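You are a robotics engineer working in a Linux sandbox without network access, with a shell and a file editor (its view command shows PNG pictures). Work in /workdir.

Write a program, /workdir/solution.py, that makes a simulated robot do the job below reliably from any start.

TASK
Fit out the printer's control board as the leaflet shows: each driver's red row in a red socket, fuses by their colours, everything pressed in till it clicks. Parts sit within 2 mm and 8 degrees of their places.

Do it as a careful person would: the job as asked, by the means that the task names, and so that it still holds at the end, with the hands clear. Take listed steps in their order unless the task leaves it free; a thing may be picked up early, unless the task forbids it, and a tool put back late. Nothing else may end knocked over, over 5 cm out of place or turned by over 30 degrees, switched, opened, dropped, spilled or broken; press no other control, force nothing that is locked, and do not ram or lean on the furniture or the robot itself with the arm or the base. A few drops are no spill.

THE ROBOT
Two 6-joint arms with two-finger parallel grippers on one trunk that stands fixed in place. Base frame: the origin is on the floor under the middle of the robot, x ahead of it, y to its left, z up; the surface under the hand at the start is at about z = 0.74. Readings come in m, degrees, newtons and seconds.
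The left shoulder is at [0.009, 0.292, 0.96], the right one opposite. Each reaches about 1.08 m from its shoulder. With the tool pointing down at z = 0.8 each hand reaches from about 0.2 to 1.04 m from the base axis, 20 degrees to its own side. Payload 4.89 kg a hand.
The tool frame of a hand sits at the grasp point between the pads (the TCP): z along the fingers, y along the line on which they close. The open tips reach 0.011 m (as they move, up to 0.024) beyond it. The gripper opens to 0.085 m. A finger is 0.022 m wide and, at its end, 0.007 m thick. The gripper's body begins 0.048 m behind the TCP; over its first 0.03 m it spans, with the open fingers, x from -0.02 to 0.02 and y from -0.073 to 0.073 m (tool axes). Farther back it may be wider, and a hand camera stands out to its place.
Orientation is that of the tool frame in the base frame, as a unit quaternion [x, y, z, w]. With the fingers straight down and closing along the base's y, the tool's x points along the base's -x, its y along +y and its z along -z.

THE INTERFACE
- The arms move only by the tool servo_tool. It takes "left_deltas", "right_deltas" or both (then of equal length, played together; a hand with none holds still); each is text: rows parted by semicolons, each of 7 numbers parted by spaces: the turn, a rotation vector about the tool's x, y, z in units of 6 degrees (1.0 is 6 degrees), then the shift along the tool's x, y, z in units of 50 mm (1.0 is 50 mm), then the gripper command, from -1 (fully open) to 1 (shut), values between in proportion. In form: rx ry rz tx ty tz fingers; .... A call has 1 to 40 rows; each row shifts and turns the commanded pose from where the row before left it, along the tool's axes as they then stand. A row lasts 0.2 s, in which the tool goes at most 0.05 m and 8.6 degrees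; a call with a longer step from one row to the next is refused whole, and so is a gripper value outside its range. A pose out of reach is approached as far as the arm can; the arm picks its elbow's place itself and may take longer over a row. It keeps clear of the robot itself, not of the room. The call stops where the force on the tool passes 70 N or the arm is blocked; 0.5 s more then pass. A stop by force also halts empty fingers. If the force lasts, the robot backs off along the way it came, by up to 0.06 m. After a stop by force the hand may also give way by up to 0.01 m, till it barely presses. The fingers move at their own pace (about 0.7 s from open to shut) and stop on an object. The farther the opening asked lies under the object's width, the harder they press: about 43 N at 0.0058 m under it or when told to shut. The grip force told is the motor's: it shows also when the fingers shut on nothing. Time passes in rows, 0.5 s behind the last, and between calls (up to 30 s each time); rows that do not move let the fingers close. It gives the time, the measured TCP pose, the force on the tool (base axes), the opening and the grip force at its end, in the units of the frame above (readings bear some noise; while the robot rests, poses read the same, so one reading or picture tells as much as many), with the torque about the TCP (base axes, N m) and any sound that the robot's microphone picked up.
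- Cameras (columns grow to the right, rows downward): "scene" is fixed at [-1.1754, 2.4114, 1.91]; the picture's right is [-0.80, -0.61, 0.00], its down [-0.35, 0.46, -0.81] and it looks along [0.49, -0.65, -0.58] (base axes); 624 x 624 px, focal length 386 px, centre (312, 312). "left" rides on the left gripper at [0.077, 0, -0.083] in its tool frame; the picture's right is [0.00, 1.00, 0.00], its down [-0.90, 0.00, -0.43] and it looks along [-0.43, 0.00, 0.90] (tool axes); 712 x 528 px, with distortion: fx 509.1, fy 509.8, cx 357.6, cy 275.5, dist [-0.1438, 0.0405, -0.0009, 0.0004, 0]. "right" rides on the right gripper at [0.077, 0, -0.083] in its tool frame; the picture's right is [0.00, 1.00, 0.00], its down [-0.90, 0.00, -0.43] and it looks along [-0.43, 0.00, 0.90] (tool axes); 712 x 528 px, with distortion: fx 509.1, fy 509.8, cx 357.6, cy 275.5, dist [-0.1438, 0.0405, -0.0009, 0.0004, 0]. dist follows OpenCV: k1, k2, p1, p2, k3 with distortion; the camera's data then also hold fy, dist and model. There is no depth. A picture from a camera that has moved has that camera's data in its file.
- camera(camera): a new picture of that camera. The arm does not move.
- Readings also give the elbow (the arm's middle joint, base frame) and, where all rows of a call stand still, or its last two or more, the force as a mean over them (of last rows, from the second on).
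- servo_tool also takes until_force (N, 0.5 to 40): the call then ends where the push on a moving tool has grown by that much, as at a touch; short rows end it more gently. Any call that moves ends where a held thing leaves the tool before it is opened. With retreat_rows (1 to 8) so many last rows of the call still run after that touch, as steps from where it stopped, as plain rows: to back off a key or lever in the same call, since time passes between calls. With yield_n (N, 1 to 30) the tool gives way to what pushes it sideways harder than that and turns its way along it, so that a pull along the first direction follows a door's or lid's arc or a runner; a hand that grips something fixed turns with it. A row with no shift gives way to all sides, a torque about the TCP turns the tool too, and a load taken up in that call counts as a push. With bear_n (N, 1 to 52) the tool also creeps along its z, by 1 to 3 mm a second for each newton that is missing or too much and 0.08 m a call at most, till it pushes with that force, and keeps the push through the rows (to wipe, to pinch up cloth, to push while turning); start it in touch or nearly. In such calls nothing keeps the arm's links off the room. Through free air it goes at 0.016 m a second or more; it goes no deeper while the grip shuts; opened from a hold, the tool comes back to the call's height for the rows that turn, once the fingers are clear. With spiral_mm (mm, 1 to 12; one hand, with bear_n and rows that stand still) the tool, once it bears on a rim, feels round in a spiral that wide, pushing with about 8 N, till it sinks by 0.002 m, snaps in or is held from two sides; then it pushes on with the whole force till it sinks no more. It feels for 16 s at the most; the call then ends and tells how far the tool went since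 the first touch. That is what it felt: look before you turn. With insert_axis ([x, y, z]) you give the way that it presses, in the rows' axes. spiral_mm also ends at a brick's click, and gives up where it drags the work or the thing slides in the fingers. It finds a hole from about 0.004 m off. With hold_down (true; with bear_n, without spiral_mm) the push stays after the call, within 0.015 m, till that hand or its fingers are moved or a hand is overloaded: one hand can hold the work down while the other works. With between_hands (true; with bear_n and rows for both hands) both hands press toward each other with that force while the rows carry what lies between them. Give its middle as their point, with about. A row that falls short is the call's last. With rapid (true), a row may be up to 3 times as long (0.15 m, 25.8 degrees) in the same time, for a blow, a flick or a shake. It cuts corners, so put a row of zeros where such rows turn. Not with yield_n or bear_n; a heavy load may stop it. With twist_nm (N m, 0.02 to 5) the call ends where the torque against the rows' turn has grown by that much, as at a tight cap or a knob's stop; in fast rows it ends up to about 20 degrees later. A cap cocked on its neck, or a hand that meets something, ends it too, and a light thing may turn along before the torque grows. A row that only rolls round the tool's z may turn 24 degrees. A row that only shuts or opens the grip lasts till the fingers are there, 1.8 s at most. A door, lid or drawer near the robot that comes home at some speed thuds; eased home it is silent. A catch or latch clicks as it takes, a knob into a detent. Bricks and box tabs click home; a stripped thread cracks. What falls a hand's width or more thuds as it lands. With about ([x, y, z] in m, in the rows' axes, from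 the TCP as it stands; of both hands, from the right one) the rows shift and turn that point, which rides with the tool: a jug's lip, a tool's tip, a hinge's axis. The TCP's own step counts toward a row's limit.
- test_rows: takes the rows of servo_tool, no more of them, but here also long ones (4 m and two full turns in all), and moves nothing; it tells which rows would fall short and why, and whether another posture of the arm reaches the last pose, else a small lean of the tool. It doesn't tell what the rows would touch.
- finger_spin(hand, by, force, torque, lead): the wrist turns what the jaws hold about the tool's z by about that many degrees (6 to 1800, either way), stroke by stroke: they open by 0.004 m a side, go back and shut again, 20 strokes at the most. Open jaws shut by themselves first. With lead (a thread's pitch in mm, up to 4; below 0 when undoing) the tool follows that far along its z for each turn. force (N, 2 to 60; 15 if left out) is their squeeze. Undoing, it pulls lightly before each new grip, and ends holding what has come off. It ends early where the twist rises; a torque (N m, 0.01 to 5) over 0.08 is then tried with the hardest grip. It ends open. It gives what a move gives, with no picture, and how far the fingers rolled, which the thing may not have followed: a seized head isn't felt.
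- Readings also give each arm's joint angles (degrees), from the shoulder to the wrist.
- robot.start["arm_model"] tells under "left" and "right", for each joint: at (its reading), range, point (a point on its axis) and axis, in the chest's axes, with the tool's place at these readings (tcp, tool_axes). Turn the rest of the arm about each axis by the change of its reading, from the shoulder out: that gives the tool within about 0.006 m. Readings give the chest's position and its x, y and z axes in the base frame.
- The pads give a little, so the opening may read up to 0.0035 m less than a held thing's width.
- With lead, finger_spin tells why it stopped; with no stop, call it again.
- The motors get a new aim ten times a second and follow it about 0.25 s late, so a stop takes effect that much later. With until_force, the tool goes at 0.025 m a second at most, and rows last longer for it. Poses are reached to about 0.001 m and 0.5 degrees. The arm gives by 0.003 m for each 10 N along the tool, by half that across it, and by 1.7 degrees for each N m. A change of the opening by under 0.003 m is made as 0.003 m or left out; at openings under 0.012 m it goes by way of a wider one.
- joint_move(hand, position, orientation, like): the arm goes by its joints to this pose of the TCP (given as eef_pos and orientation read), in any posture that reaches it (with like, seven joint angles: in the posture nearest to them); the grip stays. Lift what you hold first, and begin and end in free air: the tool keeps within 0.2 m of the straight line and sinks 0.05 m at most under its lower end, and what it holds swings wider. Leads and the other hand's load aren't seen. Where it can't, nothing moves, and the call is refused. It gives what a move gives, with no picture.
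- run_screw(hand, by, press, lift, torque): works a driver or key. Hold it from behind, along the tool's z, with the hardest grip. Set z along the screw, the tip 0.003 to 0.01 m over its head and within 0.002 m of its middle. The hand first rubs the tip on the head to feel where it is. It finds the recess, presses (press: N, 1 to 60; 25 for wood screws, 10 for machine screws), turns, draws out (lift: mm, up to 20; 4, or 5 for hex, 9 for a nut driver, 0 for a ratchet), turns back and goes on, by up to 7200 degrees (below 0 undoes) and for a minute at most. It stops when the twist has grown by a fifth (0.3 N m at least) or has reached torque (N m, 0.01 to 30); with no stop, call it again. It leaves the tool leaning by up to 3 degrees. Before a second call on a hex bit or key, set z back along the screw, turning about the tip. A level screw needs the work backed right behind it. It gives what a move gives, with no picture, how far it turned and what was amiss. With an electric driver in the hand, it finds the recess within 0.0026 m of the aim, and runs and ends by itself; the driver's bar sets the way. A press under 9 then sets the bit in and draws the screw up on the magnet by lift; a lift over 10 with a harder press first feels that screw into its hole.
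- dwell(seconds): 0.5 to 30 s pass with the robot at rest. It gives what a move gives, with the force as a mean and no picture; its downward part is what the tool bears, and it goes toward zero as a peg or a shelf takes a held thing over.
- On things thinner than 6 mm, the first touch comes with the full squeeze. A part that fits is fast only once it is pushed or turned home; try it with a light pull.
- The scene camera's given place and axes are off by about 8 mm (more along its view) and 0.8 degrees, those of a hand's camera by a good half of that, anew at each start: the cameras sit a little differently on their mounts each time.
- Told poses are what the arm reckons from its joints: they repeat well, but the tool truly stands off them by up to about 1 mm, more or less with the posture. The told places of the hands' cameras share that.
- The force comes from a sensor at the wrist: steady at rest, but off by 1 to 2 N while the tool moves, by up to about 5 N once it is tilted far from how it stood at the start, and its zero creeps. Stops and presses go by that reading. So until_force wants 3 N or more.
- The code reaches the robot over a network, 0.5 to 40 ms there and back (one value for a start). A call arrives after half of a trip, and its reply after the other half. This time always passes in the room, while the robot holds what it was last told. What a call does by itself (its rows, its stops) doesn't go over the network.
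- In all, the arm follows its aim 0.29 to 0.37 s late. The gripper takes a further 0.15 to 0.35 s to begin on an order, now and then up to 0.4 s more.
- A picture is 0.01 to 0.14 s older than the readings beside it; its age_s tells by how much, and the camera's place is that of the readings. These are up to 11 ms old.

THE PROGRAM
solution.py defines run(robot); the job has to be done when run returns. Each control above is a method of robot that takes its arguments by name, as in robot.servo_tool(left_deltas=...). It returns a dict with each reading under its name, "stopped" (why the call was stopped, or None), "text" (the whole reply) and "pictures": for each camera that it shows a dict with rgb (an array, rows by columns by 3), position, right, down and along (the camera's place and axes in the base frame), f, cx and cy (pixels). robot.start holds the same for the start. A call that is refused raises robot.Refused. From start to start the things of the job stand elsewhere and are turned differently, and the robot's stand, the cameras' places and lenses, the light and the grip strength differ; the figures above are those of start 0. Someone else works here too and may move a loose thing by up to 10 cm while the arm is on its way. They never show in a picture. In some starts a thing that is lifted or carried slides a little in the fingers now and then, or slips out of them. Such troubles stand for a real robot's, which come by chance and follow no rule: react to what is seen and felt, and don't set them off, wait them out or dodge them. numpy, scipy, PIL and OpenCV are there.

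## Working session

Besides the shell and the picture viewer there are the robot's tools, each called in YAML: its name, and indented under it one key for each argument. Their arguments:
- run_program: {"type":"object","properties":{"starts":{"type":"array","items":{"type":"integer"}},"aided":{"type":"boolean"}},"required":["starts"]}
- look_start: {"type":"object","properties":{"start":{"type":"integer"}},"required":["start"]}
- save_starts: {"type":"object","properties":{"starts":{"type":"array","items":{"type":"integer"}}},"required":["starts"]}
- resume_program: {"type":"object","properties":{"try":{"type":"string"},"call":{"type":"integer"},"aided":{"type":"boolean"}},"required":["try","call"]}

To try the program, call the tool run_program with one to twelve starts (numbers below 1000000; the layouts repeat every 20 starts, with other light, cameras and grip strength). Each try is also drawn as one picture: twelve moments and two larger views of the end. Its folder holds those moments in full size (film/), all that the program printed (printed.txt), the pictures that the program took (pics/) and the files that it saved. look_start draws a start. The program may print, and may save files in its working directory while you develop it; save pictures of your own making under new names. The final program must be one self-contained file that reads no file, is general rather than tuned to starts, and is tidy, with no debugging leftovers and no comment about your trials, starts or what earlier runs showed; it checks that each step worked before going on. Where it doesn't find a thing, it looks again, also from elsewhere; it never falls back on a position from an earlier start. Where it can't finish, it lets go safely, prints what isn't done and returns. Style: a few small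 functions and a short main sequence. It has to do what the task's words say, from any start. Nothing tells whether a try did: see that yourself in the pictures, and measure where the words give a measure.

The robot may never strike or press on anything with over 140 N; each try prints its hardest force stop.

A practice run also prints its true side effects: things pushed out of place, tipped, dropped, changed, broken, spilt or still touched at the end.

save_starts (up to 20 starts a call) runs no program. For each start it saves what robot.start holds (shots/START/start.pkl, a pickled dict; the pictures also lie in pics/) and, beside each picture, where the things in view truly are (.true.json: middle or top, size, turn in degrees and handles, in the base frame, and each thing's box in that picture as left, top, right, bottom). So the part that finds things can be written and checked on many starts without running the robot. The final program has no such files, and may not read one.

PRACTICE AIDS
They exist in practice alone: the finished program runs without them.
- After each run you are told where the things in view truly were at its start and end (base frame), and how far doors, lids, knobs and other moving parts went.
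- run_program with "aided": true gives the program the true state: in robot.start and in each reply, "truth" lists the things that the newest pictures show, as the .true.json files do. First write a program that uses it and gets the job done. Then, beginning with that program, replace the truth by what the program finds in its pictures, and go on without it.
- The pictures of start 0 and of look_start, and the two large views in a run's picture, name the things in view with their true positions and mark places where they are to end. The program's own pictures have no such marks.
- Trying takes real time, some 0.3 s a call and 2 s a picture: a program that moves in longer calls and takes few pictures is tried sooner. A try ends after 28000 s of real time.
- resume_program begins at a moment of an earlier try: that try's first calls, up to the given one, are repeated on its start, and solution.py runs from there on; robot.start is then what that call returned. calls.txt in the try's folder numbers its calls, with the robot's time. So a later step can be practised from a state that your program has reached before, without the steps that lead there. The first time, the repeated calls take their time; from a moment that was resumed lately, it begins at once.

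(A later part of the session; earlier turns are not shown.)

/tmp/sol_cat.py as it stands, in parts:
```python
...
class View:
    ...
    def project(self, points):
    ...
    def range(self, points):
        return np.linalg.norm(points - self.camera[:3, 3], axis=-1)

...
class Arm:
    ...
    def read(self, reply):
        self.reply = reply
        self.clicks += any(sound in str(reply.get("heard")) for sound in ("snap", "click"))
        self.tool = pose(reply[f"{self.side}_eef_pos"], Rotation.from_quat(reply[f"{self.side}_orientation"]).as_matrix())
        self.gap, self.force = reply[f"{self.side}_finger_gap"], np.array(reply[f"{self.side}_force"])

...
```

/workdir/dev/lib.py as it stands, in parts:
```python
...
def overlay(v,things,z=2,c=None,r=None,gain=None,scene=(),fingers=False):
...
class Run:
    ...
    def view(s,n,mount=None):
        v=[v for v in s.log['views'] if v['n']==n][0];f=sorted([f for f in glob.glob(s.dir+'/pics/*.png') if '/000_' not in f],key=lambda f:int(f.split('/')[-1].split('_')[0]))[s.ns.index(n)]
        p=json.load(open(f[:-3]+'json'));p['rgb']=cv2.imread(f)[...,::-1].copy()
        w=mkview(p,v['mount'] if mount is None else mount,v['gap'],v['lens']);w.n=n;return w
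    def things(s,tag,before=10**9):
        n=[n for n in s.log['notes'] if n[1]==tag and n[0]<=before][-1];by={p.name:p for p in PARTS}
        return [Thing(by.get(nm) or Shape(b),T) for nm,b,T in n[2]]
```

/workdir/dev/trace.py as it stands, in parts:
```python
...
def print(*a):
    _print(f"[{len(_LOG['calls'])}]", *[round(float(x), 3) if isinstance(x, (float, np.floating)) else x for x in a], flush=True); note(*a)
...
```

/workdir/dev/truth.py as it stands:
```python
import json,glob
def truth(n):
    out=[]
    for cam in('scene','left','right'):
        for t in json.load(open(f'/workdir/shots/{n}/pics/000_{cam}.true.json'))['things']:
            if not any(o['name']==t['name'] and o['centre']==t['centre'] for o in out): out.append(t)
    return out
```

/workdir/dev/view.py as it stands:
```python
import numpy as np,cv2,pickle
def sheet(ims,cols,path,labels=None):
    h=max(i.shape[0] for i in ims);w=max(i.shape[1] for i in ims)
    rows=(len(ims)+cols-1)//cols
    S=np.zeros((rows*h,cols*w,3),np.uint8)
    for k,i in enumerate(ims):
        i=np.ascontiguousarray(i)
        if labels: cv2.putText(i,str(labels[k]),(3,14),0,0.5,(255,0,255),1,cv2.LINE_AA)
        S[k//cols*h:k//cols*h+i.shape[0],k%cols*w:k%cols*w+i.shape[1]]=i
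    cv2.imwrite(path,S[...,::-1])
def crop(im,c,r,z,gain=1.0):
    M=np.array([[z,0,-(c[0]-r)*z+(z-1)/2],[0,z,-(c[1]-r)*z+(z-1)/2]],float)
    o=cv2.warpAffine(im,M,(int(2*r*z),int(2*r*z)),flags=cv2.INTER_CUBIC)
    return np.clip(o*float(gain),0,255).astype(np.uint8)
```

```bash
cd /workdir; grep -E "checkpoint|inspect|plan|closed|rim|touch|pressed|slid|: it|Not" runs/019_start7/notes.txt | cut -c1-200 | head -120
```

```text
[46] == checkpoint driver
[54] inspect 0.954 driver [946.84   3.98 749.42] tilt 102.2 xz 0.98 yz 0.00 yaw 137.1 low 2.1 [-2.71  0.69  2.14]
[54] plan 25.198 29.79 18.132 18.0 driver [667.87  84.8  747.33] tilt 102.0 xz 0.98 yz 0.00 yaw 179.6 low 0.0
[58] closed 27.6 29.79 [-1.  -1.3  5.5] [-0.54 -1.99  0.08] 41.8
[64] == checkpoint driver
[70] inspect 0.886 driver [668.6   83.24 747.9 ] tilt 102.3 xz 0.98 yz -0.00 yaw -179.0 low 0.6 [ 0.73 -1.56  0.57]
[70] plan 11.18 20.3 78.32 24.0 driver [667.87  84.8  751.5 ] tilt 0.0 xz 0.00 yz 0.00 yaw -0.4 low 0.0
[74] closed 20.5 20.3 [-0.2 -1.   0.5] [0.18 0.35 0.11] 41.5
[80] == checkpoint driver
[86] inspect 0.918 driver [670.29  84.25 749.4 ] tilt 0.1 xz -0.00 yz -0.00 yaw -3.5 low -2.1 [ 2.42 -0.56 -2.1 ]
[86] plan 0.294 14.0 0.139 0.041 driver [ 816.44 -219.7   807.87] tilt 0.2 xz -0.00 yz -0.00 yaw 75.0 low 56.3
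[90] closed 13.9 14.0 [-0.8  0.8  0. ] [ 0.45  0.74 -1.16] 41.3
[97] rim [-0.69  0.53 14.97] [-0.16 -0.02 -0.41] [-0.3  0.5  0. ] 13.9 None []
[105] touch [ 0.21 -0.19  0.57] [-0.26  0.05  0.17] [-1.1  0.2  6.1] 13.9 None [([0.817, -0.221, 0.808], 74.0, 0)]
[108] pressed [ 0.25 -0.19 -0.63] [-0.51  0.09  0.01] [-9.3 -0.9 33.2] 13.9 None [([0.817, -0.221, 0.807], 75.0, 0)]
[111] == checkpoint driver
[117] inspect 0.867 driver [696.1   -7.04 748.92] tilt 101.8 xz 0.98 yz -0.00 yaw -127.3 low 1.6 [-2.38  0.47  1.54]
[117] plan 11.233 20.3 23.831 78.0 driver [667.68  54.8  751.5 ] tilt 0.0 xz 0.00 yz 0.00 yaw 179.6 low 0.0
[122] closed 20.5 20.3 [ 0.4 -0.2 -0.3] [ 0.8  -0.03 -0.04] 41.7
[128] == checkpoint driver
[134] inspect 0.841 driver [669.24  54.09 751.76] tilt 0.1 xz 0.00 yz -0.00 yaw 178.4 low 0.2 [ 1.56 -0.72  0.26]
[134] plan 0.286 14.0 0.163 0.085 driver [ 824.14 -192.29  807.79] tilt 0.1 xz -0.00 yz -0.00 yaw 75.1 low 56.3
[138] closed 13.9 14.0 [-0.1  0.4  0.4] [-0.19  0.05 -0.55] 41.8
[145] rim [ 0.05  0.08 14.35] [ 0.18 -0.17  0.08] [-0.6  0.4  0. ] 13.9 None [([0.823, -0.193, 0.822], 75.0, 0)]
[149] touch [ 0.19 -0.4   0.75] [-0.3  -0.24  0.08] [-0.8  0.2  5.9] 13.9 None [([0.824, -0.193, 0.808], 75.0, 0)]
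[152] pressed [ 0.49 -0.65 -0.44] [-0.53 -0.35  0.08] [-8.7 -1.6 33.1] 13.9 None [([0.824, -0.193, 0.807], 75.0, 0)]
[155] == checkpoint driver
[161] inspect 1.088 driver [794.41 -16.66 748.51] tilt 102.1 xz 0.98 yz -0.00 yaw -120.1 low 1.2 [0.59 2.76 1.13]
[161] plan 17.15 20.3 0.156 0.0 driver [667.68  54.8  747.33] tilt 102.0 xz 0.98 yz 0.00 yaw 179.6 low 0.0
[165] closed 20.5 20.3 [-0.5  0.5  0.3] [0.82 0.13 1.01] 42.1
[171] == checkpoint driver
[177] inspect 0.92 driver [667.41  54.3  745.6 ] tilt 101.8 xz 0.98 yz -0.00 yaw 177.2 low -1.8 [-0.26 -0.5  -1.73]
[177] plan 11.136 20.3 77.762 24.0 driver [667.68  54.8  751.5 ] tilt 0.0 xz 0.00 yz 0.00 yaw -0.4 low 0.0
[181] closed 20.5 20.3 [0.  0.8 3.3] [-0.24  0.47  0.19] 42.0
[187] == checkpoint driver
[193] inspect 0.863 driver [669.1   54.04 749.16] tilt 0.1 xz -0.00 yz -0.00 yaw -1.7 low -2.3 [ 1.43 -0.76 -2.34]
[193] plan 0.288 14.0 0.035 0.205 driver [ 830.69 -165.2   808.21] tilt 0.2 xz -0.00 yz -0.00 yaw 75.0 low 56.7
[197] closed 13.9 14.0 [-0.7  0.7  0.5] [-0.1  -0.05 -0.65] 41.8
[204] rim [ 0.25 -0.63 14.63] [ 0.08 -0.42 -0.26] [-0.1  0.5 -0.2] 13.9 None [([0.831, -0.166, 0.822], 75.0, 1)]
[212] touch [ 0.31 -0.49  0.33] [ 0.01 -0.51 -0.26] [-0.7  2.1  6.2] 13.9 None [([0.831, -0.167, 0.808], 75.0, 1)]
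[215] pressed [ 0.56 -0.9  -1.27] [-0.2  -0.21 -0.17] [-8.2  0.3 31.2] 13.9 None [([0.831, -0.166, 0.807], 75.0, 0)]
[218] == checkpoint driver
[224] inspect 1.095 driver [828.77  57.36 748.7 ] tilt 102.1 xz 0.98 yz 0.00 yaw -73.6 low 1.4 [-1.53  2.71  1.25]
[224] plan 11.264 20.3 24.06 78.0 driver [667.68  54.8  751.5 ] tilt 0.0 xz 0.00 yz 0.00 yaw 179.6 low 0.0
[228] closed 20.5 20.3 [ 0.  -0.4  0.1] [-0.8   0.19 -1.13] 41.9
[234] == checkpoint driver
[240] inspect 0.877 driver [668.21  54.28 749.36] tilt 0.1 xz -0.00 yz -0.00 yaw -1.4 low -2.2 [ 0.53 -0.52 -2.14]
[240] plan 0.292 14.0 0.114 0.297 driver [ 837.3  -138.08  808.19] tilt 0.3 xz -0.00 yz -0.01 yaw 75.0 low 56.6
[244] closed 13.9 14.0 [-0.6  0.6  0.7] [ 0.32 -0.6  -0.06] 41.9
[251] rim [-0.05 -2.   15.02] [-0.02  0.06  0.09] [-0.4  0.7  0.3] 13.9 None []
[254] touch [ 0.31 -0.43  0.23] [-0.34  0.02  0.09] [1.6 0.1 5.9] 13.9 None [([0.837, -0.139, 0.808], -104.0, 1)]
[257] pressed [ 0.36 -0.6  -0.97] [-0.51 -0.    0.34] [-6.2 -2.8 33. ] 13.9 None [([0.838, -0.139, 0.807], -105.0, 0)]
[260] == checkpoint driver
[266] inspect 0.846 driver [739.38   7.07 748.16] tilt 102.2 xz 0.98 yz 0.00 yaw 93.7 low 0.8 [0.84 0.58 0.82]
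[266] plan 11.278 20.3 24.188 78.0 driver [667.3  -5.2 751.5] tilt 0.0 xz 0.00 yz 0.00 yaw 179.6 low 0.0
[270] closed 20.5 20.3 [-0.1  1.2  2.7] [1.47 0.64 0.08] 41.3
[277] == checkpoint driver
[283] inspect 1.034 driver [668.03  -6.29 751.99] tilt 0.1 xz -0.00 yz -0.00 yaw 178.1 low 0.5 [ 0.74 -1.1   0.49]
[283] plan 0.295 14.0 0.078 0.381 driver [ 843.94 -110.68  808.15] tilt 0.4 xz -0.00 yz -0.01 yaw 74.9 low 56.6
[287] closed 13.9 14.0 [0.  0.5 0.9] [-0.44  0.7  -0.07] 41.6
[294] rim [ 0.44  0.2  14.43] [ 0.31  0.07 -0.32] [-0.6  0.3  0.5] 13.9 None [([0.844, -0.111, 0.822], 75.0, 0)]
[300] touch [ 0.07 -0.53  0.72] [ 0.17 -0.11 -0.32] [-0.6  0.2  5.9] 13.9 None [([0.844, -0.112, 0.808], 75.0, 0)]
[304] pressed [ 0.23 -0.36 -0.97] [ 0.01 -0.13 -0.16] [-10.5  -3.1  39.9] 13.9 None [([0.844, -0.112, 0.807], 75.0, 0)]
[307] == checkpoint red fuse
[313] inspect 1.087 red fuse [ 854.17 -403.63  744.03] tilt 88.1 xz -1.00 yz 0.00 yaw 165.5 low 1.5 [2.25 5.17 1.59]
[313] plan 11.613 19.0 0.083 0.0 red fuse [667.3  -5.2 742.5] tilt 88.0 xz -1.00 yz 0.00 yaw 179.6 low 0.0
[317] closed 19.2 19.0 [-0.1  0.5  0.7] [ 1.84  0.04 -0.4 ] 41.9
[323] == checkpoint red fuse
[329] inspect 0.953 red fuse [667.69  -6.73 740.65] tilt 88.0 xz -1.00 yz 0.00 yaw -179.7 low -1.9 [ 0.39 -1.53 -1.86]
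[329] plan 5.102 19.0 78.768 9.01 red fuse [ 853.32 -247.74  807.19] tilt 0.5 xz -0.00 yz -0.01 yaw 75.0 low 57.6
[333] closed 18.9 19.0 [-0.4 -1.2  0.1] [1.   0.25 0.09] 41.2
[337] has slid? [-1.5   0.61  0.01] 0.653
[340] has slid? [-1.53  0.61  0.  ] 0.507
[344] rim [0.15 2.66 3.71] [ 0.   -0.07 -0.11] [-1.9 -0.5  5.9] 18.9 None [([0.854, -0.247, 0.812], -105.0, 2)]
[347] touch [-0.24 -0.48  1.64] [-0.15  0.15  0.36] [-2.3 -2.3  5.6] 18.9 None [([0.857, -0.249, 0.81], -104.0, 2)]
[350] pressed [-0.18 -0.46 -4.  ] [-0.31 -0.61  0.5 ] [-9.4 -3.4 30.1] 18.9 None [([0.856, -0.249, 0.805], -104.0, 1)]
[353] == checkpoint blue fuse
[359] inspect 1.171 blue fuse [ 685.17 -339.1   744.28] tilt 88.1 xz -1.00 yz -0.00 yaw -83.8 low 1.8 [1.83 1.11 1.75]
[359] plan 11.696 19.0 0.096 0.0 blue fuse [667.3  -5.2 742.5] tilt 88.0 xz -1.00 yz 0.00 yaw 179.6 low 0.0
[363] closed 19.2 19.0 [-0.4  0.5  0.6] [-0.94 -0.04  0.3 ] 41.2
[369] == checkpoint blue fuse
[375] inspect 1.071 blue fuse [669.18  -6.69 742.8 ] tilt 88.1 xz -1.00 yz 0.00 yaw 177.9 low 0.3 [ 1.88 -1.49  0.3 ]
[375] plan 5.192 19.0 76.333 12.008 blue fuse [ 863.03 -222.36  805.9 ] tilt 0.5 xz 0.00 yz 0.01 yaw -104.8 low 56.3
[380] closed 18.9 19.0 [ 0.2 -0.8  3.5] [ 0.67 -0.1  -0.22] 41.7
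[392] rim [-0.19 -2.62  4.39] [ 0.25 -0.12  0.05] [-2.2  0.9  6.6] 18.9 None [([0.861, -0.221, 0.812], 75.0, 1)]
[399] touch [-0.38 -0.16  4.28] [ 0.34 -0.19  0.06] [-2.1  0.5  6.6] 18.9 None [([0.863, -0.221, 0.812], 75.0, 1)]
[410] touch [ 0.1  -0.14  4.63] [-0.05  0.03 -0.41] [-2.5  0.7  6.7] 18.9 None [([0.863, -0.222, 0.812], 75.0, 1)]
[417] touch [-1.09 -0.36  4.12] [-0.07  0.09 -0.38] [-1.8  0.3  6.3] 18.9 None [([0.863, -0.22, 0.812], 75.0, 1)]
[428] touch [1.56 0.5  3.37] [ 0.5  -0.5   0.26] [-1.8 -2.3  5.2] 18.9 None [([0.863, -0.223, 0.811], 75.0, 3)]
[431] pressed [ 0.72  0.16 -3.01] [ 0.82 -0.88  0.04] [-7.7 -3.9 30.6] 18.9 None [([0.863, -0.223, 0.805], 76.0, 6)]
[434] == checkpoint yellow fuse
[440] inspect 1.117 yellow fuse [ 796.14 -413.84  743.62] tilt 88.1 xz -1.00 yz -0.00 yaw -172.1 low 1.1 [-0.07  2.34  1.26]
[440] plan 11.728 19.0 0.087 0.0 yellow fuse [667.3  -5.2 742.5] tilt 88.0 xz -1.00 yz 0.00 yaw 179.6 low 0.0
[444] closed 19.2 19.0 [-0.5  0.4  0.5] [-0.01  1.16  0.61] 42.5
[451] == checkpoint yellow fuse
[457] inspect 1.054 yellow fuse [669.95  -5.38 742.93] tilt 88.1 xz -1.00 yz 0.00 yaw 178.2 low 0.4 [ 2.65 -0.18  0.42]
[457] plan 5.227 19.0 76.689 12.015 yellow fuse [ 869.45 -196.43  806.78] tilt 0.8 xz 0.01 yz 0.01 yaw -104.7 low 57.1
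[462] closed 18.9 19.0 [ 0.2 -0.2  3.7] [-0.22  0.54  0.01] 41.9
[473] rim [-0.49 -2.84  4.11] [ 0.05 -0.08  0.36] [-0.2  2.1  6. ] 18.9 None [([0.866, -0.195, 0.812], 75.0, 0)]
[476] touch [ 0.26 -0.06  4.12] [-0.04 -0.27 -0.22] [-0.8  0.6  6.6] 18.9 None [([0.869, -0.196, 0.812], 75.0, 0)]
[484] touch [0.53 0.41 3.14] [-0.11 -0.28 -0.18] [-1.9  0.1  6.5] 18.9 None [([0.869, -0.197, 0.811], 75.0, 8)]
[488] has slid? [-1.2   0.23 -0.  ] 0.388
[491] touch [-1.15  0.02  4.26] [ 0.15 -0.48 -0.24] [-1.6  0.3  6.4] 18.9 None [([0.869, -0.195, 0.812], 75.0, 1)]
[495] has slid? [-1.25  0.24 -0.  ] 0.395
[499] touch [1.55 0.42 3.86] [ 0.17 -0.41 -0.01] [-1.6 -0.3  5.7] 18.9 None [([0.869, -0.198, 0.811], 75.0, 0)]
[503] has slid? [-1.24  0.25 -0.  ] 0.386
[507] touch [ 0.26 -1.27  4.67] [-0.1  -0.08 -0.08] [-1.2  0.6  6.8] 18.9 None [([0.868, -0.197, 0.812], 75.0, 0)]
[511] has slid? [-1.25  0.24 -0.  ] 0.387
[515] touch [-0.11  1.05  4.56] [-0.08 -0.07 -0.09] [-1.4  0.6  6.2] 18.9 None [([0.87, -0.197, 0.812], 75.0, 0)]
[519] has slid? [-1.27  0.25 -0.  ] 0.398
[519] yellow fuse: it does not go in
[554] == checkpoint yellow fuse
[560] inspect 1.072 yellow fuse [669.75  -6.22 744.83] tilt 88.0 xz -1.00 yz -0.00 yaw 177.7 low 2.3 [2.33 1.08 2.4 ]
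[560] plan 5.171 19.0 76.14 12.0 yellow fuse [ 868.76 -198.59  806.35] tilt 0.1 xz 0.00 yz 0.00 yaw -105.0 low 56.8
[565] closed 18.9 19.0 [-0.4 -0.9  0.7] [-0.1   0.18  0.71] 42.1
[576] rim [ 0.42 -2.97  4.91] [-0.23 -0.34 -0.34] [-1.2  0.4  5.2] 18.9 None [([0.867, -0.196, 0.812], 75.0, 1)]
[581] touch [-0.18 -0.41  4.58] [ 0.36 -0.25  0.22] [-1.7  0.7  6.4] 18.9 None [([0.869, -0.196, 0.812], 75.0, 1)]
[588] touch [-0.1   0.26  4.74] [ 0.3  -0.12  0.22] [-2.   0.4  6.6] 18.9 None [([0.87, -0.196, 0.812], 75.0, 1)]
[595] touch [-0.62 -0.32  4.44] [ 0.2  -0.13 -0.28] [-1.7  0.9  6.3] 18.9 None [([0.869, -0.195, 0.812], 75.0, 1)]
[604] touch [1.39 0.78 3.48] [ 0.18 -0.66  0.21] [-1.8 -2.4  5.9] 18.9 None [([0.87, -0.198, 0.811], 75.0, 4)]
```

```bash
cd /workdir; head -22 runs/019_start7/notes.txt | cut -c1-200; grep -E "sight" runs/019_start7/notes.txt | cut -c1-150 | head -26; echo; head -8 runs/019_start2/notes.txt | cut -c1-200; grep calibrated runs/016_start0/notes.txt
```

```text
[3] board [ 852.86 -170.3   782.26] 75.655 [    0.59 19065.4      0.4   6947.33]
[13] board [ 847.97 -174.8   777.59] 75.494 [    0.58 20940.2      0.22 10232.81]
[16] board [ 850.39 -166.3   777.72] 75.355 [    0.67 29970.71     0.41 14850.86]
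[20] board [ 854.36 -168.84  780.74] 75.449 [    0.61 33502.23     0.36 19528.82]
[23] board [ 860.42 -166.6   790.86] -104.547 [    0.24 16249.12     0.29 15967.03]
[26] board [ 845.21 -167.18  779.2 ] 75.392 [    0.62 30932.75     0.22 20865.41]
[26] calibrated [ 850.25 -170.86  786.35] 74.994 [-0.05 -0.14  0.36] [ 4.3  -1.58 -8.45] [0.56 0.67 0.42 0.59]
[46] part 1.345 red fuse [ 851.92 -408.81  742.44] tilt 88.4 xz -1.00 yz 0.00 yaw 164.9 low -0.1
[46] part 1.29 plug [ 937.56 -342.26  745.72] tilt 88.5 xz 0.01 yz 1.00 yaw -88.3 low -0.0
[46] part 1.266 plug [ 721.26 -428.14  745.86] tilt 90.3 xz -0.00 yz 1.00 yaw -21.6 low 0.2
[46] part 1.245 yellow fuse [ 796.21 -416.17  742.36] tilt 88.1 xz -1.00 yz -0.00 yaw -172.1 low -0.2
[46] part 1.21 blue fuse [ 683.35 -340.21  742.53] tilt 88.4 xz -1.00 yz 0.00 yaw -82.5 low -0.0
[46] part 1.19 relay [ 908.81 -390.25  747.6 ] tilt 91.9 xz 0.03 yz 1.00 yaw -41.9 low -1.0
[46] part 1.144 fan mount [ 670.09 -174.81  748.76] tilt 0.4 xz 0.01 yz -0.00 yaw -100.0 low 0.9
[46] part 1.119 driver [949.55   3.29 747.28] tilt 102.3 xz 0.98 yz 0.01 yaw 136.9 low -0.1
[46] part 1.108 driver [698.48  -7.5  747.38] tilt 102.1 xz 0.98 yz 0.00 yaw -125.8 low 0.0
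[46] part 1.101 driver [793.82 -19.42 747.39] tilt 102.1 xz 0.98 yz -0.01 yaw -120.6 low 0.0
[46] part 1.069 driver [830.3   54.65 747.44] tilt 102.2 xz 0.98 yz -0.00 yaw -73.9 low 0.1
[46] part 1.022 driver [738.54   6.49 747.34] tilt 101.0 xz 0.98 yz -0.02 yaw 92.4 low -0.2
[46] part 0.859 red fuse [787.46 191.69 742.55] tilt 88.0 xz -1.00 yz -0.00 yaw -78.5 low -0.0
[46] rack thing [ 803.5  -320.55  745.5 ] tilt 0.0 xz 0.00 yz 0.00 yaw 90.7 low 0.0 [0.4  0.13 0.11 0.11] [11.04 10.49 10.07  9.73  9.07]
[46] == checkpoint driver
[94] sight held [ 0.2  -0.09  0.13] [-0.11  0.05  0.16] 0.659 board [0.29 0.26 0.23] 0.051 0.609
[97] sight held [0.17 0.01 0.12] [-0.14  0.01  0.21] 0.561 board [ 0.15  0.18 -0.16] 0.039 0.595
[142] sight held [-1.24 -0.02 -0.89] [-0.12 -0.03  0.17] 0.697 board [-0.61 -0.28  0.53] -0.139 0.621
[145] sight held [-1.23  0.01 -0.9 ] [-0.11  0.04  0.16] 0.591 board [-0.02  0.25 -0.03] 0.019 0.6
[201] sight held [-0.51 -0.02 -0.37] [-0.08 -0.05  0.12] 0.619 board [-0.5  -0.09  0.01] 0.016 0.637
[204] sight held [-0.5  -0.04 -0.38] [-0.06 -0.    0.09] 0.603 board [-0.12  0.14  0.07] -0.018 0.581
[248] sight held [-0.47  0.01 -0.35] [-0.01  0.08  0.01] 0.56 board [-0.61 -0.16 -0.02] 0.01 0.648
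[251] sight held [-0.48  0.11 -0.36] [-0.01  0.07  0.01] 0.511 board [-0.01  0.5   0.12] -0.03 0.581
[291] sight held [-0.57 -0.12 -0.41] [-0.12  0.01  0.18] 0.624 board [ 0.02 -0.01  0.14] 0.116 0.638
[294] sight held [-0.57  0.02 -0.41] [-0.13  0.04  0.19] 0.542 board [-0.42  0.16  0.05] -0.039 0.596
[337] sight held [-1.95  0.65  0.18] [-0.16 -0.06  0.18] 0.673 board [ 1.73  0.32 -0.63] 0.083 0.434
[340] sight held [-2.36  0.45  0.42] [-0.11 -1.56  0.14] 0.65 board [ 1.12 -0.1  -0.58] 0.058 0.611
[385] sight held [-0.9  -0.09 -0.71] [ 0.12 -0.02 -0.13] 0.845 board [-0.09  0.29  1.03] 0.048 0.619
[388] sight held [-0.87 -0.07 -0.69] [ 0.07 -0.03 -0.08] 0.793 board [ 0.04  0.42 -0.07] 0.016 0.591
[403] sight held [-0.93 -0.06 -0.74] [ 0.13 -0.01 -0.15] 0.803 board [-0.05 -0.19 -0.3 ] 0.009 0.606
[414] sight held [-0.93 -0.02 -0.74] [ 0.12 -0.01 -0.14] 0.811 board [-0.12  0.06  0.26] -0.033 0.604
[421] sight held [-0.95 -0.02 -0.75] [ 0.12 -0.   -0.14] 0.799 board [-0.05  0.05 -0.14] 0.056 0.618
[466] sight held [-0.76  0.22 -0.6 ] [-0.15  0.04  0.18] 0.828 board [-0.11 -0.52 -0.01] -0.203 0.642
[469] sight held [-0.77  0.22 -0.61] [-0.11  0.04  0.14] 0.832 board [-0.22  0.56  0.32] 0.228 0.608
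[480] sight held [-0.93  0.24 -0.71] [-0.07  0.01  0.08] 0.501 board [-0.1   0.04  0.08] 0.001 0.607
[488] sight held [-1.03  0.22 -1.35] [-0.09 -7.13  0.1 ] 0.836 board [-0.01  0.02 -0.04] 0.006 0.609
[495] sight held [-1.02  0.25 -1.49] [-0.09 -7.63  0.09] 0.746 board [-0.06 -0.22 -0.31] -0.051 0.619
[503] sight held [-1.04  0.25 -1.49] [-0.1  -7.68  0.08] 0.74 board [0.   0.01 0.05] -0.013 0.626
[511] sight held [-1.    0.25 -1.52] [-0.1  -7.66  0.09] 0.738 board [ 0.05  0.07 -0.07] 0.015 0.631
[519] sight held [-1.41  0.22 -0.97] [-0.11 -6.93  0.11] 0.732 board [ 0.09 -0.11 -0.1 ] 0.004 0.635
[569] sight held [-0.74  0.   -0.58] [ 0.06 -0.06 -0.07] 0.848 board [0.69 1.61 0.26] 0.273 0.589

[3] board [ 838.08 -264.91  785.62] -90.603 [    0.56 20180.2      0.34  7547.51]
[13] board [ 834.64 -260.69  781.95] -90.383 [    0.6  22351.29     0.31 10458.4 ]
[16] board [ 834.18 -261.15  781.47] -90.754 [    0.62 24989.69     0.31 14633.18]
[20] board [ 832.62 -262.36  781.97] -90.627 [    0.58 31484.85     0.33 17760.28]
[23] board [ 828.1  -259.67  782.51] -90.024 [    0.6  29514.74     0.38 17811.89]
[23] calibrated [ 832.49 -260.63  786.36] -90.415 [-0.23 -0.8  -0.01] [ 2.14 -2.21 -4.69] [0.59 0.62 0.55 0.55]
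[41] part 1.239 plug [ 942.01 -361.26  745.6 ] tilt 88.7 xz 0.00 yz 1.00 yaw -119.3 low -0.1
[41] part 1.211 yellow fuse [ 760.45 -491.58  742.58] tilt 87.8 xz -1.00 yz -0.01 yaw -51.6 low 0.0
[23] calibrated [ 874.48 -177.18  786.33] -94.539 [-0.28  0.07  0.79] [ 5.07 -6.27 -8.29] [0.64 0.62 0.6  0.56]
```

```bash
cd /workdir; cat > /tmp/a.py <<'E'
exec(open('dev/lib.py').read())
R=Run('019_start7'); ims=[]
for n in (224,240,329,134):
    th=R.things('inspect',n)[0]
    for k in [m for m in R.ns if m<=n][-2:]:
        v=R.view(k); c=v.project(th.middle).round().astype(int)
        ims.append(overlay(v,[th],4,c,50))
for n in (251,340,388,470):
    m=min([x[0] for x in R.log['notes'] if x[1]=='sight'],key=lambda k:abs(k-n))
    held,board,_=R.things('sight',m); v=R.view(m); print(m,held.shape.name)
    c=v.project(held.middle).round().astype(int)-(0,35)
    ims.append(overlay(v,[held,board],2,c,100,scene=[held,board]))
cv2.imwrite('v/a.png',np.vstack([np.hstack(ims[i:i+4]) for i in range(0,12,4)])[...,::-1])
E
python3 /tmp/a.py
```

```text
251 driver
340 red fuse
388 blue fuse
469 yellow fuse
```

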